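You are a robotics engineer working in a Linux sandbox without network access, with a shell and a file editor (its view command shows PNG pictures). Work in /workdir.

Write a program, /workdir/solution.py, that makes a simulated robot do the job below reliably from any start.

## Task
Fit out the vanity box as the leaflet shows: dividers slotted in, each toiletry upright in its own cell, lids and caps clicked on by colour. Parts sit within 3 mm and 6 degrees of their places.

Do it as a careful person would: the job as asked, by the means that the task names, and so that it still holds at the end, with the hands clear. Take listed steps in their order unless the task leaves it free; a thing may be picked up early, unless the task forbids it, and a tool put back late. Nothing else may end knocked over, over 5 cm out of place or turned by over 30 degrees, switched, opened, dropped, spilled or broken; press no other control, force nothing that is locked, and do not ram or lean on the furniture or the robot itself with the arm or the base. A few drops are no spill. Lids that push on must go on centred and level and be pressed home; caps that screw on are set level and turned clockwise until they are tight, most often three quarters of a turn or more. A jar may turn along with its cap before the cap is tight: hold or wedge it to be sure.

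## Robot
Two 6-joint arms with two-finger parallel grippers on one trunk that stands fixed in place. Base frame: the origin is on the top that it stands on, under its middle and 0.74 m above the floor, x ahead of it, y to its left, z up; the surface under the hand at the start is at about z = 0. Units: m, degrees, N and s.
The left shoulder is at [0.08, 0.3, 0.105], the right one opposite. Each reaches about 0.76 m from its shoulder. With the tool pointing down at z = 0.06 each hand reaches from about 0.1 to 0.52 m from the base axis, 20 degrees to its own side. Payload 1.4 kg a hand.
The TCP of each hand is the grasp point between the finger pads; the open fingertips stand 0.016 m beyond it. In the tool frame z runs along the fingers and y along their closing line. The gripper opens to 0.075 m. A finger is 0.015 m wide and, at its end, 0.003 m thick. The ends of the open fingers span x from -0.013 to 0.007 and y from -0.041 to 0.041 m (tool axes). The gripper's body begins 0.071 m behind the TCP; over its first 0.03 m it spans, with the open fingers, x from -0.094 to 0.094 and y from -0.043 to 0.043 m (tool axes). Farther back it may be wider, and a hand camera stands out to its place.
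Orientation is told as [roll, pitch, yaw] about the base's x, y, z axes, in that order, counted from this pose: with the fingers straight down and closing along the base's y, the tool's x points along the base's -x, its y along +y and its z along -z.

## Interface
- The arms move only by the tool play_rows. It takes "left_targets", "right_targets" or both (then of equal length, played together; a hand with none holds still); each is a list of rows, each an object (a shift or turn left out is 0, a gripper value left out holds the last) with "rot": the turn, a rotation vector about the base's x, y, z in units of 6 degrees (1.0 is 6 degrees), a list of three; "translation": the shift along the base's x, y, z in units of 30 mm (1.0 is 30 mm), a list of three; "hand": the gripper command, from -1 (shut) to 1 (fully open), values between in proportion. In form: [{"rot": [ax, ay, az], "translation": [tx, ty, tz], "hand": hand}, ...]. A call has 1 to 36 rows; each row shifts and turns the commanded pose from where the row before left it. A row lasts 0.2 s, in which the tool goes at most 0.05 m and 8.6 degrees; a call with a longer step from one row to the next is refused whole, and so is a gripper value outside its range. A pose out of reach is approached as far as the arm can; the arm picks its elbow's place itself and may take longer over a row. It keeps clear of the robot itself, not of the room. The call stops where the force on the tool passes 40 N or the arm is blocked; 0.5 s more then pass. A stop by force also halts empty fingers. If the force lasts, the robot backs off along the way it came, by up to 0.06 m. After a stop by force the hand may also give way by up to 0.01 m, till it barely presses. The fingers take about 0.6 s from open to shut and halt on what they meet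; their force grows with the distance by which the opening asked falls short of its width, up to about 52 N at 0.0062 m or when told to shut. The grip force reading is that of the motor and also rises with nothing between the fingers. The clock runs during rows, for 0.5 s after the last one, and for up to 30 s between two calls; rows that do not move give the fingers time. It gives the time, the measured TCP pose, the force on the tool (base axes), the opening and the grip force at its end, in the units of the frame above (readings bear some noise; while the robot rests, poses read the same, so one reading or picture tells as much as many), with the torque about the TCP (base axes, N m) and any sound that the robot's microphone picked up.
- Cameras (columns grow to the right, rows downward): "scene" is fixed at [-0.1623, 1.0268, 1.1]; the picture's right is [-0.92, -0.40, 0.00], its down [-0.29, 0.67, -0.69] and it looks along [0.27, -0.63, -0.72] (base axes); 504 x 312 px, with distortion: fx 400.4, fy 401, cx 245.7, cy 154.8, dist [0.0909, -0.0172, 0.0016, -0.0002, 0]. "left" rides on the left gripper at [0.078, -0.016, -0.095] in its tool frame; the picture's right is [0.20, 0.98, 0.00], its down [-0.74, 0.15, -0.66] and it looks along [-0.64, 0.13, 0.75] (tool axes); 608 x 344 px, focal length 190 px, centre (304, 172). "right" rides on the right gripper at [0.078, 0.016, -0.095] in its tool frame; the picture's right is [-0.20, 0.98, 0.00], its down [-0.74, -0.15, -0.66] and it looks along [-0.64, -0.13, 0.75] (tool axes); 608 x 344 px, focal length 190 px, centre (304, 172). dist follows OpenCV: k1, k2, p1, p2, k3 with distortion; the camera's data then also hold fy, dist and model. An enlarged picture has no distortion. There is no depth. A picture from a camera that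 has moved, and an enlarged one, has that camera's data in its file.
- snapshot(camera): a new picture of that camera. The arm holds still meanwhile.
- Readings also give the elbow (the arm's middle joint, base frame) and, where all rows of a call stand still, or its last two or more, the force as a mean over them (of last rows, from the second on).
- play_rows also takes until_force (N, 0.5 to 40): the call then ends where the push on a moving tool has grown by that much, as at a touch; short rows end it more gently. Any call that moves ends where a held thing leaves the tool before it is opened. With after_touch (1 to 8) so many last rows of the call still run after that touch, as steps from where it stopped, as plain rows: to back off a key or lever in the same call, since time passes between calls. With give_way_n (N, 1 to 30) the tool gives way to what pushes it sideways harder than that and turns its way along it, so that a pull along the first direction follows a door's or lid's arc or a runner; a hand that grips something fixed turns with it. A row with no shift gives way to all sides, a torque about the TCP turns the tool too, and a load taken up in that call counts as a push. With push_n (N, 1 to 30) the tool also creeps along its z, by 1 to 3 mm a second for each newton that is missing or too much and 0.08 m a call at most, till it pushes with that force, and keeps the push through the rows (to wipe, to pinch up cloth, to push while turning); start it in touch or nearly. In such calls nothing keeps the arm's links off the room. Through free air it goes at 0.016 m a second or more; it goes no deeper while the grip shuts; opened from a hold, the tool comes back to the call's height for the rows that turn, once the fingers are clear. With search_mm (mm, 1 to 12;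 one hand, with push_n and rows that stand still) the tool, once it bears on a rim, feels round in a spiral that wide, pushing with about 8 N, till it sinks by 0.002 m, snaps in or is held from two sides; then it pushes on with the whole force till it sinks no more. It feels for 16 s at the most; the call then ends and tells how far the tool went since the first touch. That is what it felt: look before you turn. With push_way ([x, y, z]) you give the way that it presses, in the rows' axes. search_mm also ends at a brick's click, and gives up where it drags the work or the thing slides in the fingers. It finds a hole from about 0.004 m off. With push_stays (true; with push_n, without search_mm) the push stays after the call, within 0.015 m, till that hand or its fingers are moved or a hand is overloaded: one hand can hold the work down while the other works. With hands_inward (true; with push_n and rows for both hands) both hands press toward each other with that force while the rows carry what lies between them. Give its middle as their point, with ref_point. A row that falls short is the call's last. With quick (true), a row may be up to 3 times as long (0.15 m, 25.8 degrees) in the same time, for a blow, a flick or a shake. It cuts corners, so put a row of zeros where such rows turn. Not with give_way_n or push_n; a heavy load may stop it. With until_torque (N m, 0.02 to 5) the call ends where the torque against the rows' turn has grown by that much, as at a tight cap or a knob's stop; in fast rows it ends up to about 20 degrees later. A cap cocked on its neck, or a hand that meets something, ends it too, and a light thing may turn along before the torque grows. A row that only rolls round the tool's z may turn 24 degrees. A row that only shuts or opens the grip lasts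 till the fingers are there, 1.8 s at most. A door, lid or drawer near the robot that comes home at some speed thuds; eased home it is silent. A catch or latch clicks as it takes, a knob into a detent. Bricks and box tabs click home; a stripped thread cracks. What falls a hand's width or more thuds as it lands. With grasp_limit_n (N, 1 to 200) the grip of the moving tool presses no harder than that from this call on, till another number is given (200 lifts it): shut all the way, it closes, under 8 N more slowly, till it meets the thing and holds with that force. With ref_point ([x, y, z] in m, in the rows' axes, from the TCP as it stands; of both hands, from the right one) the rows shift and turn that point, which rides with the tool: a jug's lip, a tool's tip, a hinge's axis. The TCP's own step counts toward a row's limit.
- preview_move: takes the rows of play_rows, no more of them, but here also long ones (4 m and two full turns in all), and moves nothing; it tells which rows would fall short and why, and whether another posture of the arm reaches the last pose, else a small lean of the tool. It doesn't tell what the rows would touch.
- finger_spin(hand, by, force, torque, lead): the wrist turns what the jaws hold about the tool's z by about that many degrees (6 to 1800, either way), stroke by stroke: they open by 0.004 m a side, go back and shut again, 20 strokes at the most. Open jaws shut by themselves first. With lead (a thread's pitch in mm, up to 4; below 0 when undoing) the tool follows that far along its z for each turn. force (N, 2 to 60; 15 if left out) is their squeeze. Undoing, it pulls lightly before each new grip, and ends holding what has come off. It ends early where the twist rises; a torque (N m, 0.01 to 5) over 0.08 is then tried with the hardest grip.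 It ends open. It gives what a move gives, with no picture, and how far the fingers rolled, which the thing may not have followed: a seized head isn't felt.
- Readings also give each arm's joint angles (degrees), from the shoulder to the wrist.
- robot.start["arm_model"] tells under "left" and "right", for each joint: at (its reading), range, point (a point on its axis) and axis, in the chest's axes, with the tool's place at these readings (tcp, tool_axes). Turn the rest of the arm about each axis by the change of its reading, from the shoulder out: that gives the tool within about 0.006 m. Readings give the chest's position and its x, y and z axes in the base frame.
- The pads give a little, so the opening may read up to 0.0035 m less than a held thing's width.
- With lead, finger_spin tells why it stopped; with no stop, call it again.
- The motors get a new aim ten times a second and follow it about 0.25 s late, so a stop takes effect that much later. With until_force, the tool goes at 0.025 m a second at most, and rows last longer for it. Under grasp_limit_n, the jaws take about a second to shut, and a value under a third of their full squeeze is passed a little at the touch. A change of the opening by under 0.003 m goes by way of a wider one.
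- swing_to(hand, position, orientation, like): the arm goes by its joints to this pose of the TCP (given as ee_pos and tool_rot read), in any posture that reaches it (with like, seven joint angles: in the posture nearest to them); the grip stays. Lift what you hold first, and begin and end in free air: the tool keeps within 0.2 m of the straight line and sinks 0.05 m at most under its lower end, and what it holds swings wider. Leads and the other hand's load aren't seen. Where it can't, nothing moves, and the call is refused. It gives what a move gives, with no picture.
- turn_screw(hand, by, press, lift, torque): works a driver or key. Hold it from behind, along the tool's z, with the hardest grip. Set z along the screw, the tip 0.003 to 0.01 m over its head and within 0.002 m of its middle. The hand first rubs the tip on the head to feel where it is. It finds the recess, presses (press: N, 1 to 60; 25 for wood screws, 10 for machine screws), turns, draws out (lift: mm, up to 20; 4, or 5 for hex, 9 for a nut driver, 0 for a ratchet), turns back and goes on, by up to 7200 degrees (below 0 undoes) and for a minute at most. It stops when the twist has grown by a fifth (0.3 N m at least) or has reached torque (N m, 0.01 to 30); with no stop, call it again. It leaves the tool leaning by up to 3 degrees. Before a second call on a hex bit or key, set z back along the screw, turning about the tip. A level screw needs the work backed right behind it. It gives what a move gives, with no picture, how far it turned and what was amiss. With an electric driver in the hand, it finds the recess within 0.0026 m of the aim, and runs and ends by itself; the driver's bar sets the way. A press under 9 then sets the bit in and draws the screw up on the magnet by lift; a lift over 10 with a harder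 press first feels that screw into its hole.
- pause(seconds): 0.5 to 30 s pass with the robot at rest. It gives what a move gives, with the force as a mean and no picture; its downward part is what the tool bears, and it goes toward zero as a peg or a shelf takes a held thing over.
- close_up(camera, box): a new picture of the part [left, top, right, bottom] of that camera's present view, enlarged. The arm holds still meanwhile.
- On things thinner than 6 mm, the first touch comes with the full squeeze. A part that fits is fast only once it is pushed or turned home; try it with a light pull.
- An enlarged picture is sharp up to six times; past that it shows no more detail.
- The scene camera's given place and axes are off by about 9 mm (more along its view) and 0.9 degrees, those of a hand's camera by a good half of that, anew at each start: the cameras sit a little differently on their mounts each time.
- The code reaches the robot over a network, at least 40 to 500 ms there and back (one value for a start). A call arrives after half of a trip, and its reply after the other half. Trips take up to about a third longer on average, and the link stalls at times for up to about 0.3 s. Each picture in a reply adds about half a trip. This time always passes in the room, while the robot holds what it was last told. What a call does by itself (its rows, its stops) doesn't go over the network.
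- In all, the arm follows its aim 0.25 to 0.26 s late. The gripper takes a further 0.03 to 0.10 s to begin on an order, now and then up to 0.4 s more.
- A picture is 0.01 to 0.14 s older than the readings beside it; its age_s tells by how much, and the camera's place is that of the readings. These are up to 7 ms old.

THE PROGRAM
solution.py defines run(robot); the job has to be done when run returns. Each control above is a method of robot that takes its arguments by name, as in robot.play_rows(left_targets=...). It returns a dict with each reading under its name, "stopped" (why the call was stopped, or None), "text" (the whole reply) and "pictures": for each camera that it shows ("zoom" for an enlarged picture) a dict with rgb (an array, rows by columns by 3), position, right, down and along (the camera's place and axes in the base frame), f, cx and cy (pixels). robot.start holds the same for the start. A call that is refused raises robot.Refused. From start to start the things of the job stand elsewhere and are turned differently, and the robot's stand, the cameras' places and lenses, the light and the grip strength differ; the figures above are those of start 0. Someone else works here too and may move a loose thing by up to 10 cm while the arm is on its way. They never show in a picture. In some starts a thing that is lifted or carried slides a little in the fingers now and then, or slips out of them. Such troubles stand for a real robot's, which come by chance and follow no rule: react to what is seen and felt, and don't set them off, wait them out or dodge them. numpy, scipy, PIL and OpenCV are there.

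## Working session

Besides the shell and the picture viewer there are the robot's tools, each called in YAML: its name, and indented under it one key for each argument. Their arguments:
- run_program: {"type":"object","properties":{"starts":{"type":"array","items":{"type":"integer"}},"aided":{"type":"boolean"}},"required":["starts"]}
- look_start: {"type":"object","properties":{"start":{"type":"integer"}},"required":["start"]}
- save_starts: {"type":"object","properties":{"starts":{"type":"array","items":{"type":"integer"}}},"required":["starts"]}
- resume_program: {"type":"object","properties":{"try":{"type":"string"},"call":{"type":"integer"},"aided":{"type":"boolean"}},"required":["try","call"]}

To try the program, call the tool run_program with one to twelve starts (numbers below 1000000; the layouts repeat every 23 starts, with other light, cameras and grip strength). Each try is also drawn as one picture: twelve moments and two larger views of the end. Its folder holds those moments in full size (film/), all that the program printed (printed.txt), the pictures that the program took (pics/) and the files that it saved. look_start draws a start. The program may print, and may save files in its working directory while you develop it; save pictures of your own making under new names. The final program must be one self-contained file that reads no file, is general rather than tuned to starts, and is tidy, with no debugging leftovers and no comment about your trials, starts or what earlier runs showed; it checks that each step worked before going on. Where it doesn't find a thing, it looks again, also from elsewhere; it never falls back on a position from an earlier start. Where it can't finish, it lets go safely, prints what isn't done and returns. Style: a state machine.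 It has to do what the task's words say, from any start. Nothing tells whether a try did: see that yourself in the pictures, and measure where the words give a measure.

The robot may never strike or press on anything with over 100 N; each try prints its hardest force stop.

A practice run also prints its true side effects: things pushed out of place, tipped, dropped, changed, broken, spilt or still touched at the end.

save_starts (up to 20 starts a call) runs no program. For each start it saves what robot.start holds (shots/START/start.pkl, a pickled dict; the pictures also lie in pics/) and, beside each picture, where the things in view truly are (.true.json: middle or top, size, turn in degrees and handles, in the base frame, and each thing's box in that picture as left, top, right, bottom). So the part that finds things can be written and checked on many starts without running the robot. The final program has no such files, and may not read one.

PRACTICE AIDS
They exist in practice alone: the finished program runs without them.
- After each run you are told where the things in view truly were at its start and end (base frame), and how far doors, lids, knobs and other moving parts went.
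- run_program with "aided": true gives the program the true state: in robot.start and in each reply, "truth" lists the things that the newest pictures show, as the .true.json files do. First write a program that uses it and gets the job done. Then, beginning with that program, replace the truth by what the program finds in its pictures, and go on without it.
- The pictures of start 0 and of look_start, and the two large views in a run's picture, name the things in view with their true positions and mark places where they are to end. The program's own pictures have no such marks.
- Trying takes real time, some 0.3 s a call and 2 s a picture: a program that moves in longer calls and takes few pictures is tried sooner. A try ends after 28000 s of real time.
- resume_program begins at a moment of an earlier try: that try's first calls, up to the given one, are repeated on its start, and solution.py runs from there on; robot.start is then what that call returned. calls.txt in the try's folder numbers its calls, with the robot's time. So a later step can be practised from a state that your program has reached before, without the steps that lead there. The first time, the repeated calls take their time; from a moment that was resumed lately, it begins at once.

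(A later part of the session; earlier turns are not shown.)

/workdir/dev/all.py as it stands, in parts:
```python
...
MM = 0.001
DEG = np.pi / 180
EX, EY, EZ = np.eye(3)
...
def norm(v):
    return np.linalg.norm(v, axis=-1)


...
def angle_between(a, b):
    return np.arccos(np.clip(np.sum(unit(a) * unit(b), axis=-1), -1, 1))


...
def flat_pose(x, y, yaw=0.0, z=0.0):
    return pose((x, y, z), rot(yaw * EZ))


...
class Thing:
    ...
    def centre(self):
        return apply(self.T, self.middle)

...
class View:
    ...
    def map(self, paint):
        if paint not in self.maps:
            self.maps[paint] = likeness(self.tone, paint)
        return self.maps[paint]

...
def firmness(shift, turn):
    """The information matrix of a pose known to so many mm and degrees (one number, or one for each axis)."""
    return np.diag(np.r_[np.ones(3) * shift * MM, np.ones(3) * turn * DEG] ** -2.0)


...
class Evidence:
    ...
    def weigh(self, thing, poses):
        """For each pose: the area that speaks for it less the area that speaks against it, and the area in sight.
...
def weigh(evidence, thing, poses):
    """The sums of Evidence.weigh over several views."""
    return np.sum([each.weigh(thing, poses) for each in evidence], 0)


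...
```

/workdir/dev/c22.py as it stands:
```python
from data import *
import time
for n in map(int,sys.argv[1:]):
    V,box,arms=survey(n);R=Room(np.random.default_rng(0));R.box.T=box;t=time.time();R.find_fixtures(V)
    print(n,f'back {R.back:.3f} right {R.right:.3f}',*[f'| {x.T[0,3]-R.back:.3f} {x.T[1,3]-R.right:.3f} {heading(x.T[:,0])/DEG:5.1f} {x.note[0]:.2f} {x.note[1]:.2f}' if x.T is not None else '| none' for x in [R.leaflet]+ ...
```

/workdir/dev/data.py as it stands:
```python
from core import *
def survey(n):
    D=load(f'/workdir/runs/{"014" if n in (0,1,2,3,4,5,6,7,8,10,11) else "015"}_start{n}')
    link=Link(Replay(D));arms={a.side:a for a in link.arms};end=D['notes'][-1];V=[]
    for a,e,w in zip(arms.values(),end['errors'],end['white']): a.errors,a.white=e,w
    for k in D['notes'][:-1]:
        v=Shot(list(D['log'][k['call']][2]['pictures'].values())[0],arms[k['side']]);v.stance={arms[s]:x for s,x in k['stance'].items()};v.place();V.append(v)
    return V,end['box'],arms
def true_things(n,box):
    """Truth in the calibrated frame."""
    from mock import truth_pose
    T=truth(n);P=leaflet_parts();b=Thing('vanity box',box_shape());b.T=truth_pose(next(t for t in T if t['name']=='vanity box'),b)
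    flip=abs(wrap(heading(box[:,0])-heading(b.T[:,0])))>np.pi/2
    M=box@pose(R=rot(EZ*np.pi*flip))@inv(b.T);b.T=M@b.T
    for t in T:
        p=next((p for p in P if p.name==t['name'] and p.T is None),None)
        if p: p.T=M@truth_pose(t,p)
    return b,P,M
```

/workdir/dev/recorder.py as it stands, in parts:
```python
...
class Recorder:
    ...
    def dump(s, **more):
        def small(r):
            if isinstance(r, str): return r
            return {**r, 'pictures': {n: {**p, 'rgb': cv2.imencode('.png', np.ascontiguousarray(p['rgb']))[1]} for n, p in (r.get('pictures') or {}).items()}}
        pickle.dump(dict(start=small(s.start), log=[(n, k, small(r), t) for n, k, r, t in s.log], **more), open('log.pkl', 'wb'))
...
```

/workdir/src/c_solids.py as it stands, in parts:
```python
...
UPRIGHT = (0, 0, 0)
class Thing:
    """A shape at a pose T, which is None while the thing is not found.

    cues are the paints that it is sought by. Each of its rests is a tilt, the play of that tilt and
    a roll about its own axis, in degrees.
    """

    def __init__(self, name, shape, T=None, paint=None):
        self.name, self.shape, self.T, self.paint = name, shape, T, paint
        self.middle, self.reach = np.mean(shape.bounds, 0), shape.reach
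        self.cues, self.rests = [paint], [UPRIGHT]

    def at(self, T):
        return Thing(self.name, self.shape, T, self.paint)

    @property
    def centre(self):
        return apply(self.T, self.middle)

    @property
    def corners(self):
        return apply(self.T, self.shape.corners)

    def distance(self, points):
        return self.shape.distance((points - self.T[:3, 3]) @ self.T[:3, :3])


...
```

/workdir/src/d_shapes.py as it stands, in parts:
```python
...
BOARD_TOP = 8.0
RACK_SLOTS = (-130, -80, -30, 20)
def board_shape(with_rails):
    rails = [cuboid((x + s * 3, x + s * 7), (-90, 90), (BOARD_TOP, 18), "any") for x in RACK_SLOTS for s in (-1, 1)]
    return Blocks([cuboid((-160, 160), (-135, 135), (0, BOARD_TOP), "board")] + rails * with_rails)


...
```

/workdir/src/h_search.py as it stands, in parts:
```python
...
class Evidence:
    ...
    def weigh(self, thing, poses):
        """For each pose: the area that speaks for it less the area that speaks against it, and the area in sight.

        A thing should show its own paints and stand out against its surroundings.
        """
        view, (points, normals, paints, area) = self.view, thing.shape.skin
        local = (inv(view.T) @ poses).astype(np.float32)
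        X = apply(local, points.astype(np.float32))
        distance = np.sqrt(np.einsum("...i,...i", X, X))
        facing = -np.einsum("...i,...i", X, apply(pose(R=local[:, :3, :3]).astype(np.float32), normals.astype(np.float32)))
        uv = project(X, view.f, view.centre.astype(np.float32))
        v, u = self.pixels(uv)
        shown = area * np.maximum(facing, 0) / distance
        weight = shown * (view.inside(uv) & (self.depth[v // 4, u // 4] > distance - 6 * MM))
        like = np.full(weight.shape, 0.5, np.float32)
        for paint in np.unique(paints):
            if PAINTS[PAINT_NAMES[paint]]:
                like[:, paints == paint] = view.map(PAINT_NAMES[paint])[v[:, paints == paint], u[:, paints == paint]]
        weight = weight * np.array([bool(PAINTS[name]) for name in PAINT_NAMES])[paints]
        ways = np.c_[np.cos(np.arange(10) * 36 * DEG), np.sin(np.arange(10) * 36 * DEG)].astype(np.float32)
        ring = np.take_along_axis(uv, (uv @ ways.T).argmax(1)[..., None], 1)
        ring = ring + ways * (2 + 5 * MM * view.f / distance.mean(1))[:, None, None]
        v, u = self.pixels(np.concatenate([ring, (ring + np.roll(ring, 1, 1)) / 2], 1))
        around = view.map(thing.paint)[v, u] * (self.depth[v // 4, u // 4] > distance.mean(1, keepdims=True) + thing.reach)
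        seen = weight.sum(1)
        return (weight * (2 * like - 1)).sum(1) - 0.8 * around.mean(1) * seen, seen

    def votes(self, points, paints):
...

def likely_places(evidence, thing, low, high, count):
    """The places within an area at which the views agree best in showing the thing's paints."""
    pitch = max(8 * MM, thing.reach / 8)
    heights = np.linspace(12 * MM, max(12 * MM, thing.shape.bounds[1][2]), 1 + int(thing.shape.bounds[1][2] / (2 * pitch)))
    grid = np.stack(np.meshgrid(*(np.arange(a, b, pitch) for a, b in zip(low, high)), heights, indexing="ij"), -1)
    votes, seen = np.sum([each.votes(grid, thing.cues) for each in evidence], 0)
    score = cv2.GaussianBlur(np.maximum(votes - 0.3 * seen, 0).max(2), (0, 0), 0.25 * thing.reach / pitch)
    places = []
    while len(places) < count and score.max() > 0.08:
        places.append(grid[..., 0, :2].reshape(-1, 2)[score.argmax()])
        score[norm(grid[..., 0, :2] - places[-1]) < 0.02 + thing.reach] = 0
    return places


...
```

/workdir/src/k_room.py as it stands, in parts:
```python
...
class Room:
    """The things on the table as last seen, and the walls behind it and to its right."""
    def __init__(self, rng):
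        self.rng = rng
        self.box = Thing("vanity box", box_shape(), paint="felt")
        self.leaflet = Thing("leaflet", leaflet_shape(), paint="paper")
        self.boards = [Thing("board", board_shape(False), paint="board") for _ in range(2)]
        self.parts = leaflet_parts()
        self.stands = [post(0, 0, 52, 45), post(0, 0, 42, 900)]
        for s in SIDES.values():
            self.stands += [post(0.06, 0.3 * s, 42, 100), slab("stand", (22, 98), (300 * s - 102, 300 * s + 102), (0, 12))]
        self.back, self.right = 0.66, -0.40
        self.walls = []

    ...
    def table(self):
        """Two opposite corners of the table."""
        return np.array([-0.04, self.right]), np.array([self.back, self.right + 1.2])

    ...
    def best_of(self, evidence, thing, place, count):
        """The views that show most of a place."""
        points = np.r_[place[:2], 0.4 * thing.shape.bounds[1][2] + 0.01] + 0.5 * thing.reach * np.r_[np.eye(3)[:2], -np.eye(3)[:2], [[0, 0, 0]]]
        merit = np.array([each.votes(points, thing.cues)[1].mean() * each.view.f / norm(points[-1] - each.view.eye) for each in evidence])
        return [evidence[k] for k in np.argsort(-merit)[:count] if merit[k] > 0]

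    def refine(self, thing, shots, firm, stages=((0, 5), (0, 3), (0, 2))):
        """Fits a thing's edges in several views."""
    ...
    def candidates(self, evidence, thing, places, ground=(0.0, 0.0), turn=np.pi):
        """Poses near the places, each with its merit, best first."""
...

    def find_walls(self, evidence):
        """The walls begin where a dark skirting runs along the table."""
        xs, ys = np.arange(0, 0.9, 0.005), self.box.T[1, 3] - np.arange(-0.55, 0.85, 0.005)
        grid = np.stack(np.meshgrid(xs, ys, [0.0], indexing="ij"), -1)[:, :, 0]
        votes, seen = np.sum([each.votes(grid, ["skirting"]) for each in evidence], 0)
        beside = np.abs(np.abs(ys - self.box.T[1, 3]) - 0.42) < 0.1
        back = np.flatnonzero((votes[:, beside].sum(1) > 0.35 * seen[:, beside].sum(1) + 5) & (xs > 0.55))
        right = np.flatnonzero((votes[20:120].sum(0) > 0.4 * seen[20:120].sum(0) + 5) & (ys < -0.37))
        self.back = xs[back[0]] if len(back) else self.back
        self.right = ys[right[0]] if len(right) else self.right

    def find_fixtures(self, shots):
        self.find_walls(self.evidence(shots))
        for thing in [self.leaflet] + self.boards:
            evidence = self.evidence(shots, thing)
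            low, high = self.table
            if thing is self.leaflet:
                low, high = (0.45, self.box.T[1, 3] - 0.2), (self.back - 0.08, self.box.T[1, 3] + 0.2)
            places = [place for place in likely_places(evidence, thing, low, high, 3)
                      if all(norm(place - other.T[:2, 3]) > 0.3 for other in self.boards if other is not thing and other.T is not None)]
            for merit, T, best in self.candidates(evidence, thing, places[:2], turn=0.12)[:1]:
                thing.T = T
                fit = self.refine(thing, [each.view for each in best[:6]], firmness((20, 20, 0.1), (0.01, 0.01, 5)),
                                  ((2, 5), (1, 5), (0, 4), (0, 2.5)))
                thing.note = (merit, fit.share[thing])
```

```bash
cd /workdir && python3 - <<'E'
p='src/h_search.py';s=open(p).read()
s=s.replace('''        return (weight * (2 * like - 1)).sum(1) - 0.8 * around.mean(1) * seen, seen
''','''        return (weight * (like / thing.plain * 2 - 1)).sum(1) - 0.8 / thing.plain * around.mean(1) * seen, seen
''')
open(p,'w').write(s)
p='src/c_solids.py';s=open(p).read()
s=s.replace('''    cues are the paints that it is sought by. Each of its rests is a tilt, the play of that tilt and
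    a roll about its own axis, in degrees.''','''    cues are the paints that it is sought by, and plain is the share of it that is not printed on.
    Each of its rests is a tilt, the play of that tilt and a roll about its own axis, in degrees.''').replace("self.cues, self.rests = [paint], [UPRIGHT]","self.cues, self.plain, self.rests = [paint], 1.0, [UPRIGHT]")
open(p,'w').write(s)
p='src/k_room.py';s=open(p).read()
s=s.replace('''        self.boards = [Thing''','''        self.leaflet.plain = 0.5
        self.boards = [Thing''').replace("turn=0.12","turn=0.05")
open(p,'w').write(s)
E
cd dev; export OMP_NUM_THREADS=1; python3 c22.py 0 1 2 3 4 5 6 7 8 9 10 11 > o1.txt 2>&1 & python3 c22.py 12 13 14 15 16 17 18 19 20 21 22 > o2.txt 2>&1; wait; cat o1.txt o2.txt | cut -d'|' -f2,4 | paste - -
```

```text
 -0.215 0.634   0.3 1.18 0.99 | -0.394 0.917   0.2 0.21 0.80 3s	 -0.195 0.650  -0.4 1.26 0.96 | -0.380 0.913  -0.2 0.19 0.70 3s
 -0.108 0.688  -9.1 1.16 0.29 | -0.400 0.910   4.4 0.15 0.77 3s	 -0.208 0.599   0.6 1.15 0.98 | -0.388 0.914  -1.1 0.24 0.69 3s
 -0.074 0.742   1.1 1.19 0.40 | -0.389 0.912   0.2 0.19 0.77 3s	 -0.184 0.581   6.8 1.22 0.34 | -0.375 0.912  -1.1 0.29 0.84 3s
 -0.210 0.615   2.9 1.14 0.98 | -0.417 0.910   2.7 0.09 0.73 3s	 -0.207 0.584   1.0 1.17 0.59 | -0.407 0.914  -0.3 0.01 0.56 3s
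 -0.202 0.632   0.5 1.31 0.94 | -0.395 0.930   1.8 0.25 0.76 3s	 -0.202 0.519  -1.3 1.26 0.47 | -0.410 0.911  -7.2 0.03 0.67 3s
 -0.213 0.613  -1.0 1.06 0.96 | -0.389 0.973   1.7 -0.08 0.63 3s	 -0.089 0.732   0.5 1.16 0.37 | -0.407 0.930  -3.2 0.11 0.65 3s
 -0.213 0.609   1.4 1.01 0.97 | -0.419 0.920   4.4 0.18 0.61 3s	 -0.211 0.568  -1.1 1.24 0.60 | -0.391 0.909  -0.3 0.24 0.81 3s
 -0.024 0.618   2.3 1.28 0.44 | -0.385 0.927  -2.2 0.25 0.76 3s	 -0.222 0.608  -1.6 1.03 0.99 | -0.392 0.936   2.3 0.09 0.79 3s
 -0.211 0.576  -0.1 1.09 0.90 | -0.390 0.919   0.3 0.12 0.78 3s	 -0.042 0.658  -0.6 1.05 0.37 | -0.385 0.919  -0.2 0.27 0.82 3s
 -0.212 0.614  -0.2 1.17 1.00 | -0.400 0.902  -2.7 0.36 0.80 3s	 -0.211 0.536  -4.6 1.19 0.44 | -0.382 0.920  -1.1 0.31 0.74 3s
 -0.209 0.528  -0.8 1.09 0.57 | -0.384 0.914  -0.4 0.39 0.87 4s	 -0.205 0.605   1.0 1.44 0.97 | -0.391 0.915  -2.6 0.28 0.74 3s
 -0.200 0.631  -0.9 1.07 1.00 | -0.396 0.940  -2.7 0.06 0.78 3s	
```

```bash
cd /workdir && python3 - <<'E'
p='src/h_search.py';s=open(p).read()
s=s.replace('''(like / thing.plain * 2 - 1)).sum(1) - 0.8 / thing.plain * around''','''(2 * like - 1)).sum(1) - 0.8 * around''')
s=s.replace('''def likely_places(''','''def tally(evidence, paints, xs, ys, heights):
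    """For a grid of points: the votes of all the views for some paints, and how many views see each point."""
    grid = np.stack(np.meshgrid(xs, ys, heights, indexing="ij"), -1)
    return np.sum([each.votes(grid, paints) for each in evidence], 0)


def likely_places(''')
s=s.replace('''    grid = np.stack(np.meshgrid(*(np.arange(a, b, pitch) for a, b in zip(low, high)), heights, indexing="ij"), -1)
    votes, seen = np.sum([each.votes(grid, thing.cues) for each in evidence], 0)
''','''    xs, ys = (np.arange(a, b, pitch) for a, b in zip(low, high))
    votes, seen = tally(evidence, thing.cues, xs, ys, heights)
''').replace('''        places.append(grid[..., 0, :2].reshape(-1, 2)[score.argmax()])
        score[norm(grid[..., 0, :2] - places[-1]) < 0.02 + thing.reach] = 0
''','''        i, j = np.unravel_index(score.argmax(), score.shape)
        places.append(np.array([xs[i], ys[j]]))
        score[np.hypot(xs[:, None] - xs[i], ys - ys[j]) < 0.02 + thing.reach] = 0
''')
open(p,'w').write(s)
p='src/c_solids.py';s=open(p).read()
s=s.replace('''    cues are the paints that it is sought by, and plain is the share of it that is not printed on.
    Each of its rests is a tilt, the play of that tilt and a roll about its own axis, in degrees.''','''    cues are the paints that it is sought by. Each of its rests is a tilt, the play of that tilt and
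    a roll about its own axis, in degrees.''').replace("self.cues, self.plain, self.rests = [paint], 1.0, [UPRIGHT]","self.cues, self.rests = [paint], [UPRIGHT]")
open(p,'w').write(s)
p='src/k_room.py';s=open(p).read()
s=s.replace('''        self.leaflet.plain = 0.5
''','')
s=s[:s.index('    def find_walls')]+'''    def find_walls(self, shots):
        """The walls begin where a dark skirting runs along the table."""
        xs, ys = np.arange(0, 0.9, 0.005), self.box.T[1, 3] - np.arange(-0.55, 0.85, 0.005)
        votes, seen = tally(self.evidence(shots), ["skirting"], xs, ys, [0.0])[..., 0]
        beside = np.abs(np.abs(ys - self.box.T[1, 3]) - 0.42) < 0.1
        back = np.flatnonzero((votes[:, beside].sum(1) > 0.35 * seen[:, beside].sum(1) + 5) & (xs > 0.55))
        right = np.flatnonzero((votes[20:120].sum(0) > 0.4 * seen[20:120].sum(0) + 5) & (ys < -0.37))
        self.back = xs[back[0]] if len(back) else self.back
        self.right = ys[right[0]] if len(right) else self.right

    def fit_fixture(self, thing, evidence, poses, least):
        """Gives a thing that stands flat the one of the poses at which its edges fit best, if they fit well enough."""
        found = [(least, None)]
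        for thing.T in poses:
            shots = [each.view for each in self.best_of(evidence, thing, thing.centre, 6)]
            fit = self.refine(thing, shots, firmness((25, 25, 0.1), (0.01, 0.01, 5)), ((2, 6), (2, 4), (1, 4), (0, 4), (0, 2.5)))
            found.append((fit.share[thing], thing.T))
        thing.note, thing.T = max(found, key=lambda each: each[0])

    def find_leaflet(self, shots):
        """Its foot is a line with paper right behind it and none before it."""
        evidence = self.evidence(shots, self.leaflet)
        xs, ys = np.arange(0.36, self.back, 0.005), self.box.T[1, 3] + np.arange(-0.5, 0.5, 0.005)
        votes, seen = tally(evidence, ["paper"], xs, ys, [7 * MM])[..., 0]
        pattern = np.full((11, 95), -1.0)
        pattern[5:, 5:-5] = 1
        score = cv2.filter2D(votes / (seen + 1), -1, pattern, borderType=cv2.BORDER_CONSTANT)
        i, j = np.unravel_index(score.argmax(), score.shape)
        self.fit_fixture(self.leaflet, evidence, [flat_pose(xs[i], ys[j] + aside) for aside in (0, -0.03, 0.03)], 0.6)

    def find_boards(self, shots):
        evidence = self.evidence(shots)
        places = sorted(likely_places(evidence, self.boards[0], *self.table, 2), key=lambda place: -place[1])
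        for board, place in zip(self.boards, places):
            poses = [T for _, T, _ in self.candidates(evidence, board, [place, place], turn=0.05)]
            self.fit_fixture(board, evidence, poses, 0.4)
'''
s=s.replace('[Thing("board", board_shape(False), paint="board") for _ in range(2)]','[Thing("board", board_shape(rails), paint="board") for rails in (True, False)]')
open(p,'w').write(s)
s=open('dev/c22.py').read()
s=s.replace('R.find_fixtures(V)','R.find_walls(V);R.find_leaflet(V);R.find_boards(V)').replace('{x.note[0]:.2f} {x.note[1]:.2f}','{x.note:.2f}')
open('dev/c22.py','w').write(s)
E
cd dev; export OMP_NUM_THREADS=1; python3 c22.py 0 1 2 3 4 5 6 7 8 9 10 11 > o1.txt 2>&1 & python3 c22.py 12 13 14 15 16 17 18 19 20 21 22 > o2.txt 2>&1; wait; cat o1.txt o2.txt | cut -d'|' -f2,4 | paste - -
```

```text
 -0.215 0.634   0.4 0.98 | -0.393 0.919   0.0 0.59 4s	 -0.194 0.649  -0.8 0.97 | -0.385 0.914   0.1 0.54 4s
 -0.204 0.708   0.3 0.86 | -0.400 0.910   4.3 0.51 4s	 -0.209 0.601   0.5 0.97 | -0.387 0.915  -1.3 0.47 4s
 -0.209 0.616  -1.1 0.95 | -0.390 0.914   0.3 0.55 4s	 -0.199 0.674  -1.7 0.99 | -0.375 0.912  -1.1 0.57 4s
 -0.210 0.615   2.9 0.98 | -0.414 0.908   2.8 0.48 4s	 -0.208 0.670   0.6 1.00 | -0.407 0.912   0.2 0.51 4s
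 -0.204 0.629   0.1 0.99 | -0.395 0.934   1.9 0.57 4s	 -0.206 0.607  -2.2 0.90 | -0.407 0.910  -7.3 0.54 4s
 -0.216 0.610  -1.3 0.99 | -0.386 0.973   1.5 0.44 4s	 -0.226 0.747   0.1 0.98 | -0.408 0.930  -2.8 0.56 4s
 -0.213 0.609   1.4 0.97 | -0.419 0.920   4.3 0.48 4s	 -0.209 0.626  -0.5 0.95 | -0.391 0.909  -0.3 0.53 4s
 -0.200 0.663  -2.0 0.93 | -0.375 0.925  -2.4 0.54 4s	 -0.222 0.612  -1.4 0.95 | -0.393 0.935   2.3 0.53 4s
 -0.209 0.581   0.2 0.97 | -0.392 0.920   0.7 0.53 4s	 -0.204 0.614  -2.0 0.95 | -0.385 0.920  -0.5 0.55 4s
 -0.211 0.618   0.1 0.99 | -0.400 0.903  -2.8 0.58 4s	 -0.201 0.618  -1.9 0.95 | -0.377 0.921  -0.7 0.56 4s
 -0.210 0.613  -0.2 0.95 | -0.384 0.915  -0.6 0.60 4s	 -0.205 0.605   1.3 0.95 | -0.390 0.915  -2.6 0.50 4s
 -0.200 0.631  -0.9 0.97 | -0.396 0.940  -2.3 0.55 4s	
```

```bash
cd /workdir && cat >> src/k_room.py <<'E'

    def find_dividers(self, shots):
        """Each divider that is still missing takes the free slot of the rack in which its edges fit best."""
        evidence, rack = self.evidence(shots), self.boards[0]
        slots = [rack.T @ flat_pose(x * MM, 0, np.pi / 2, BOARD_TOP * MM) for x in RACK_SLOTS] if rack.T is not None else []
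        for part in self.parts:
            if part.kind == "divider" and part.T is None:
                others = [other for other in self.parts if other.kind == "divider" and other.T is not None]
                free = [T for T in slots if all(norm(T[:2, 3] - other.T[:2, 3]) > 0.02 for other in others)]
                found = [(0.0, None)]
                for part.T in free:
                    views = [each.view for each in self.best_of(evidence, part, part.centre, 6)]
                    fit = self.refine(part, views, firmness((2, 2, 1), (1, 1, 0.5)), ((0, 3), (0, 2)))
                    found.append((fit.share[part], part.T))
                part.note = [round(f[0], 2) for f in found[1:]]
                part.T = max(found, key=lambda each: each[0])[1]

    def find_part(self, part, shots, low, high):
        """Seeks a part within an area by its paints, and lets its edges decide among the best poses."""
        evidence = self.evidence(shots, part)
        found = self.candidates(evidence, part, likely_places(evidence, part, low, high, 3), (0.0, BOARD_TOP * MM))
        tried = [(0.0, None)]
        for merit, part.T, best in found[:4]:
            if merit > max(0.0, 0.6 * found[0][0]):
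                fit = self.refine(part, [each.view for each in best[:5]], firmness((6, 6, 4), 15))
                weight, seen = weigh(best, part, part.T[None])[:, 0]
                tried.append((weight / (seen + 0.3 * part.reach ** 2) + fit.share[part], part.T, merit, fit.share[part]))
        best = max(tried, key=lambda each: each[0])
        part.T, part.note = best[1], np.round([best[0], *best[2:]], 2)
E
cd dev; cat > c23.py <<'E'
from data import *
import time
for n in map(int,sys.argv[1:]):
    V,box,arms=survey(n);R=Room(np.random.default_rng(0));R.box.T=box;t=time.time();R.find_walls(V);R.find_leaflet(V);R.find_boards(V);R.find_dividers(V)
    for p in sorted(R.parts[4:],key=lambda p:(p.kind=='cover',p.paint=='snow',-p.reach)): R.find_part(p,V,*R.table)
    b,P,M=true_things(n,box);out=[]
    for p,q in zip(R.parts,P):
        nm=p.name.split();nm=nm[0][:4]+nm[-1][0]
        if p.T is None: out.append(f'{nm} NONE');continue
        if p.kind=='divider': q=min([x for x in P if x.name==p.name and x.T is not None] or [q],key=lambda x:norm(x.centre-p.centre) if x.T is not None else 0)
        tilt=angle_between(p.T[:3,2],EZ)/DEG
        if q.T is None:
            if tilt>6 or p.note[0]<1: out.append(f'{nm} t{tilt:.0f} z{p.centre[2]*1e3:.0f} {p.note}')
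            continue
        e=norm(p.centre-q.centre)/MM;a=abs(tilt-angle_between(q.T[:3,2],EZ)/DEG)
        if e>7 or a>6 or (p.kind!='divider' and p.note[0]<0.9): out.append(f'{nm} e{e:.0f} t{tilt:.0f}/{angle_between(q.T[:3,2],EZ)/DEG:.0f} {p.note}')
    print(n,f'{time.time()-t:.0f}s','; '.join(out),flush=True)
    pickle.dump(dict(T=[x.T for x in [R.box,R.leaflet]+R.boards+R.parts],back=R.back,right=R.right),open(f'room{n}.pkl','wb'))
E
export OMP_NUM_THREADS=1; python3 c23.py 0 1 2 3 4 5 6 7 8 9 10 11 > o1.txt 2>&1 & python3 c23.py 12 13 14 15 16 17 18 19 20 21 22 > o2.txt 2>&1; wait; cat o1.txt o2.txt
```

```text
0 37s longd e49 t0/0 [np.float64(0.75), np.float64(0.8), np.float64(0.78)]; shord e103 t3/0 [np.float64(0.77)]; roseb e8 t2/0 [1.39 0.48 0.91]; cottt e372 t38/89 [1.46 0.94 0.52]; coldp e634 t90/0 [0.46 0.43 0.  ]; balmp e1013 t144/0 [0.79 0.36 0.42]; facep e512 t74/0 [1.15 0.76 0.4 ]; facel t89 z28 [1.24 0.79 0.37]
1 35s hairb e483 t38/0 [0.17 0.72 0.34]; hairc e3 t2/0 [0.76 0.2  0.59]; rosec e906 t179/0 [1.77 0.73 1.  ]; cottt e157 t36/0 [1.28 0.94 0.33]; coldp e465 t67/0 [0.29 0.28 0.  ]; balmp e203 t94/0 [0.73 0.29 0.29]; facep e504 t93/0 [1.29 0.86 0.39]; coldl t11 z10 [1.06 0.45 0.64]; facel t12 z12 [1.26 0.77 0.39]
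2 34s longd e98 t1/0 [np.float64(0.8), np.float64(0.8), np.float64(0.84), np.float64(0.86)]; longd e48 t0/0 [np.float64(0.8), np.float64(0.8), np.float64(0.84)]; shord e102 t0/0 [np.float64(0.77), np.float64(0.77)]; shord e52 t1/0 [np.float64(0.77)]; roseb e7 t87/90 [1.33 0.29 0.88]; hairc e442 t88/0 [0.76 0.65 0.  ]; rosec e7 t177/0 [1.4  0.76 0.71]; cottt e389 t28/0 [1.68 0.96 0.71]; sandc e7 t1/0 [1.1  0.54 0.62]; hennc e11 t1/0 [0.72 0.52 0.33]; coldp e584 t58/0 [0.88 0.55 0.61]; balmp e7 t0/0 [1.04 0.26 0.85]; facep e762 t90/0 [1.21 0.82 0.37]; facel t96 z32 [1.15 0.81 0.36]
3 34s hairb e4 t1/0 [0.87 0.22 0.68]; talct e9 t1/0 [1.29 0.52 0.75]; hairc e464 t165/0 [0.97 0.52 0.64]; rosec e4 t100/25 [1.3  0.56 0.76]; cottt e398 t83/0 [1.24 0.95 0.27]; hennc e36 t84/0 [0.73 0.5  0.23]; coldp e3 t1/0 [0.65 0.25 0.49]; balmp e175 t96/0 [0.71 0.22 0.31]; facep e399 t84/15 [1.15 0.72 0.35]; facel t90 z29 [1.15 0.74 0.33]
4 33s longd e52 t1/0 [np.float64(0.84), np.float64(0.79), np.float64(0.86), np.float64(0.86)]; longd e102 t1/0 [np.float64(0.84), np.float64(0.79), np.float64(0.86)]; shord e99 t0/0 [np.float64(0.82), np.float64(0.8)]; shord e50 t1/0 [np.float64(0.8)]; rosec e588 t127/24 [1.69 0.79 1.  ]; cottt e347 t163/0 [1.29 0.95 0.33]; sandc e6 t8/0 [1.29 0.71 0.64]; coldp e508 t55/0 [0.44 0.46 0.  ]; facep e550 t85/0 [1.15 0.81 0.33]
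5 34s longd e102 t1/0 [np.float64(0.78), np.float64(0.8), np.float64(0.81)]; shord e97 t1/0 [np.float64(0.72)]; hairc e743 t67/0 [1.24 0.87 0.34]; rosec e940 t174/27 [1.79 0.73 1.  ]; cottt e357 t86/89 [1.31 0.94 0.36]; coldp e265 t48/0 [0.36 0.33 0.  ]; facep e785 t9/12 [1.02 0.7  0.31]; coldl t1 z15 [0.96 0.45 0.53]; facel t84 z27 [1.25 0.79 0.36]
6 35s longd e100 t1/0 [np.float64(0.54), np.float64(0.6), np.float64(0.68), np.float64(0.76)]; longd e50 t2/0 [np.float64(0.54), np.float64(0.6), np.float64(0.68)]; shord e49 t1/0 [np.float64(0.55), np.float64(0.59)]; shord e101 t1/0 [np.float64(0.55)]; talct e2 t0/0 [0.87 0.26 0.53]; hairc e403 t133/0 [0.73 0.73 0.  ]; rosec e6 t179/0 [1.38 0.69 0.71]; cottt e313 t8/0 [1.35 0.95 0.39]; hennc e8 t1/0 [1.46 0.63 0.83]; coldp e416 t61/0 [0.51 0.48 0.  ]; balmp e3 t1/0 [0.88 0.37 0.66]; facep e222 t5/0 [1.37 0.8  0.6 ]; coldl t12 z10 [1.57 0.77 0.77]; facel t77 z26 [1.15 0.75 0.33]
7 34s hairc e733 t169/0 [1.25 0.54 0.82]; rosec e526 t25/0 [1.31 0.74 0.48]; cottt e419 t84/89 [1.38 0.95 0.41]; hennc e8 t7/0 [1.5  0.66 0.83]; coldp e381 t53/0 [0.35 0.23 0.19]; facep e706 t3/0 [1.22 0.82 0.42]; coldl t2 z14 [0.82 0.37 0.43]; facel t90 z25 [1.18 0.79 0.34]
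8 31s longd e51 t1/0 [np.float64(0.75), np.float64(0.83), np.float64(0.83)]; shord e100 t1/0 [np.float64(0.72)]; hairc e451 t91/0 [1.68 0.53 1.  ]; rosec e5 t178/0 [1.55 0.71 0.83]; cottt e251 t79/0 [1.39 0.94 0.44]; sandc e7 t7/0 [1.11 0.53 0.72]; coldp e520 t58/13 [0.69 0.48 0.4 ]; facel t170 z10 [0.68 0.51 0.14]
9 34s longd e49 t3/0 [np.float64(0.7), np.float64(0.69), np.float64(0.8), np.float64(0.73)]; longd e100 t2/0 [np.float64(0.7), np.float64(0.69), np.float64(0.73)]; shord e103 t2/0 [np.float64(0.69), np.float64(0.68)]; shord e53 t0/0 [np.float64(0.68)]; hairb e3 t1/0 [0.76 0.23 0.62]; hairc t102 z15 [1.14 0.59 0.58]; rosec e849 t123/0 [1.31 0.84 0.43]; cottt e112 t8/0 [1.37 0.97 0.4 ]; hennc e11 t95/90 [1.32 0.46 0.79]; coldp e448 t55/0 [0.41 0.39 0.08]; balmp e552 t89/0 [0.64 0.1  0.35]; facep e290 t90/0 [1.44 0.82 0.57]; facel t152 z23 [0.98 0.8  0.18]
10 34s longd e104 t2/0 [np.float64(0.54), np.float64(0.5), np.float64(0.63), np.float64(0.78)]; longd e52 t1/0 [np.float64(0.54), np.float64(0.5), np.float64(0.63)]; shord e99 t3/0 [np.float64(0.5), np.float64(0.48)]; shord e44 t1/0 [np.float64(0.48)]; hairc e830 t64/0 [1.3  0.74 0.49]; rosec e4 t179/0 [1.57 0.79 0.84]; cottt e319 t168/89 [1.4  0.93 0.44]; coldp e546 t64/0 [0.38 0.35 0.  ]; facep e384 t96/0 [1.19 0.81 0.38]; coldl t17 z14 [1.57 0.82 0.71]
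11 37s hairc e573 t174/0 [1.37 0.54 0.9 ]; rosec e799 t175/0 [1.43 0.68 0.84]; cottt e275 t110/0 [1.29 0.95 0.32]; sandc e9 t9/10 [1.19 0.45 0.73]; hennc e11 t2/0 [1.27 0.5  0.81]; coldp e526 t59/0 [0.38 0.35 0.  ]; balmp e4 t1/0 [0.83 0.25 0.58]; facep t131 z8 [0.91 0.43 0.45]; balml t4 z13 [0.73 0.25 0.5 ]; facel t141 z4 [0.83 0.43 0.42]
12 36s hairb e5 t1/0 [0.78 0.2  0.78]; hairc e3 t98/0 [0.72 0.42 0.29]; rosec e922 t143/180 [1.25 0.61 0.59]; cottt e384 t165/0 [1.4  0.95 0.43]; coldp e299 t71/0 [0.55 0.52 0.  ]; balmp NONE; facep e639 t78/0 [1.14 0.81 0.32]; coldl t1 z7 [0.99 0.27 0.77]; balml t1 z16 [0.85 0.36 0.49]; facel t22 z12 [1.31 0.51 0.65]
13 36s longd e99 t1/0 [np.float64(0.68), np.float64(0.63), np.float64(0.69), np.float64(0.8)]; longd e49 t0/0 [np.float64(0.68), np.float64(0.63), np.float64(0.69)]; shord e98 t2/0 [np.float64(0.63), np.float64(0.61)]; shord e49 t0/0 [np.float64(0.61)]; hairb e617 t90/0 [0.75 0.53 0.08]; rosec e819 t11/0 [1.55 0.73 0.91]; cottt e293 t97/51 [1.44 0.93 0.49]; hennc e9 t4/0 [1.32 0.52 0.76]; coldp e502 t95/0 [0.16 0.03 0.18]; facep e583 t108/0 [1.25 0.85 0.38]; coldl t24 z12 [1.3  0.68 0.74]; balml t11 z9 [1.64 0.73 0.88]; facel t93 z31 [1.17 0.85 0.28]
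14 34s longd e108 t0/0 [np.float64(0.49), np.float64(0.57), np.float64(0.55), np.float64(0.6)]; shord e7 t2/0 [np.float64(0.47), np.float64(0.58)]; shord e93 t1/0 [np.float64(0.47)]; hairb e335 t43/0 [0.7  0.75 0.  ]; talct e2 t1/0 [0.71 0.22 0.45]; rosec e911 t163/0 [1.26 0.64 0.61]; cottt e258 t171/0 [1.34 0.94 0.43]; hennc e3 t8/0 [0.9  0.44 0.49]; coldp e507 t63/13 [0.47 0.44 0.  ]; balmp e1 t1/0 [0.84 0.21 0.59]; facep e234 t173/0 [1.07 0.72 0.39]; facel t146 z15 [0.97 0.77 0.24]
15 34s longd e104 t2/0 [np.float64(0.66), np.float64(0.49), np.float64(0.69), np.float64(0.76)]; longd e51 t1/0 [np.float64(0.66), np.float64(0.49), np.float64(0.69)]; shord e97 t0/0 [np.float64(0.61), np.float64(0.55)]; shord e51 t1/0 [np.float64(0.55)]; hairc e2 t72/0 [1.12 0.58 0.54]; rosec e783 t173/0 [1.36 0.64 0.74]; cottt e266 t88/89 [1.35 0.94 0.38]; sandc e12 t85/0 [1.21 0.61 0.54]; coldp e555 t50/0 [0.61 0.36 0.22]; facep e295 t83/0 [1.27 0.8  0.37]; facel t1 z13 [0.85 0.33 0.57]
16 34s longd e98 t1/0 [np.float64(0.79), np.float64(0.74), np.float64(0.8)]; shord e101 t1/0 [np.float64(0.76)]; hairc e579 t177/0 [1.14 0.56 0.59]; rosec e631 t179/0 [1.72 0.74 1.  ]; cottt e403 t10/0 [1.31 0.96 0.35]; hennc e257 t90/12 [0.61 0.63 0.  ]; coldp e519 t62/0 [0.47 0.44 0.  ]; facep e665 t79/0 [1.23 0.83 0.42]; coldl t4 z15 [0.59 0.41 0.2 ]; facel t94 z18 [1.28 0.78 0.46]
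17 35s longd e49 t0/0 [np.float64(0.8), np.float64(0.83), np.float64(0.85), np.float64(0.79)]; shord e101 t0/0 [np.float64(0.8)]; hairb e7 t88/90 [1.07 0.18 0.79]; hairc e742 t168/0 [1.22 0.71 0.31]; rosec e6 t179/0 [1.51 0.74 0.8 ]; cottt e122 t12/0 [1.31 0.96 0.36]; hennc e8 t3/0 [0.82 0.37 0.53]; coldp e670 t56/0 [0.43 0.4  0.  ]; facep e707 t3/0 [1.13 0.84 0.33]; coldl e2 t6/0 [0.56 0.19 0.41]; facel t105 z32 [1.15 0.75 0.32]
18 35s hairc e369 t140/0 [1.29 0.72 0.44]; rosec t86 z20 [1.32 0.66 0.65]; cottt e364 t89/0 [1.36 0.94 0.38]; facep e3 t11/12 [0.76 0.28 0.7 ]; coldl t90 z28 [0.11 0.08 0.  ]; facel t17 z17 [1.11 0.68 0.43]
19 35s longd e103 t2/0 [np.float64(0.63), np.float64(0.58), np.float64(0.64)]; shord e97 t1/0 [np.float64(0.58)]; hairc e422 t169/0 [0.91 0.4  0.47]; rosec e870 t105/0 [1.41 0.78 0.53]; cottt e295 t49/0 [1.57 0.94 0.6 ]; sandc e8 t3/0 [1.37 0.62 0.76]; facep e357 t166/0 [1.44 0.7  0.68]; facel t97 z20 [1.19 0.74 0.39]
20 34s hairc e712 t176/0 [1.08 0.53 0.64]; rosec e810 t134/0 [1.42 0.77 0.59]; cottt e469 t4/0 [1.31 0.95 0.39]; coldp e514 t54/0 [0.8  0.33 0.49]; balmp e1096 t168/0 [0.49 0.17 0.37]; facep e283 t8/0 [1.24 0.74 0.41]; facel t86 z26 [1.24 0.79 0.33]
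21 34s longd e53 t1/0 [np.float64(0.74), np.float64(0.84), np.float64(0.72)]; shord e99 t1/0 [np.float64(0.75)]; hairc e859 t175/0 [1.71 0.61 1.  ]; cottt e253 t11/0 [1.32 0.97 0.35]; coldp e467 t56/0 [0.41 0.38 0.  ]
22 35s hairb e372 t42/0 [0.82 0.68 0.13]; rosec e5 t89/0 [1.47 0.76 0.75]; cottt e287 t82/0 [1.44 0.93 0.47]; sandc e8 t9/10 [1.02 0.44 0.68]; hennc e19 t55/0 [0.56 0.32 0.29]; coldp e723 t52/0 [0.4  0.37 0.  ]; facep e282 t87/0 [1.16 0.75 0.4 ]
```

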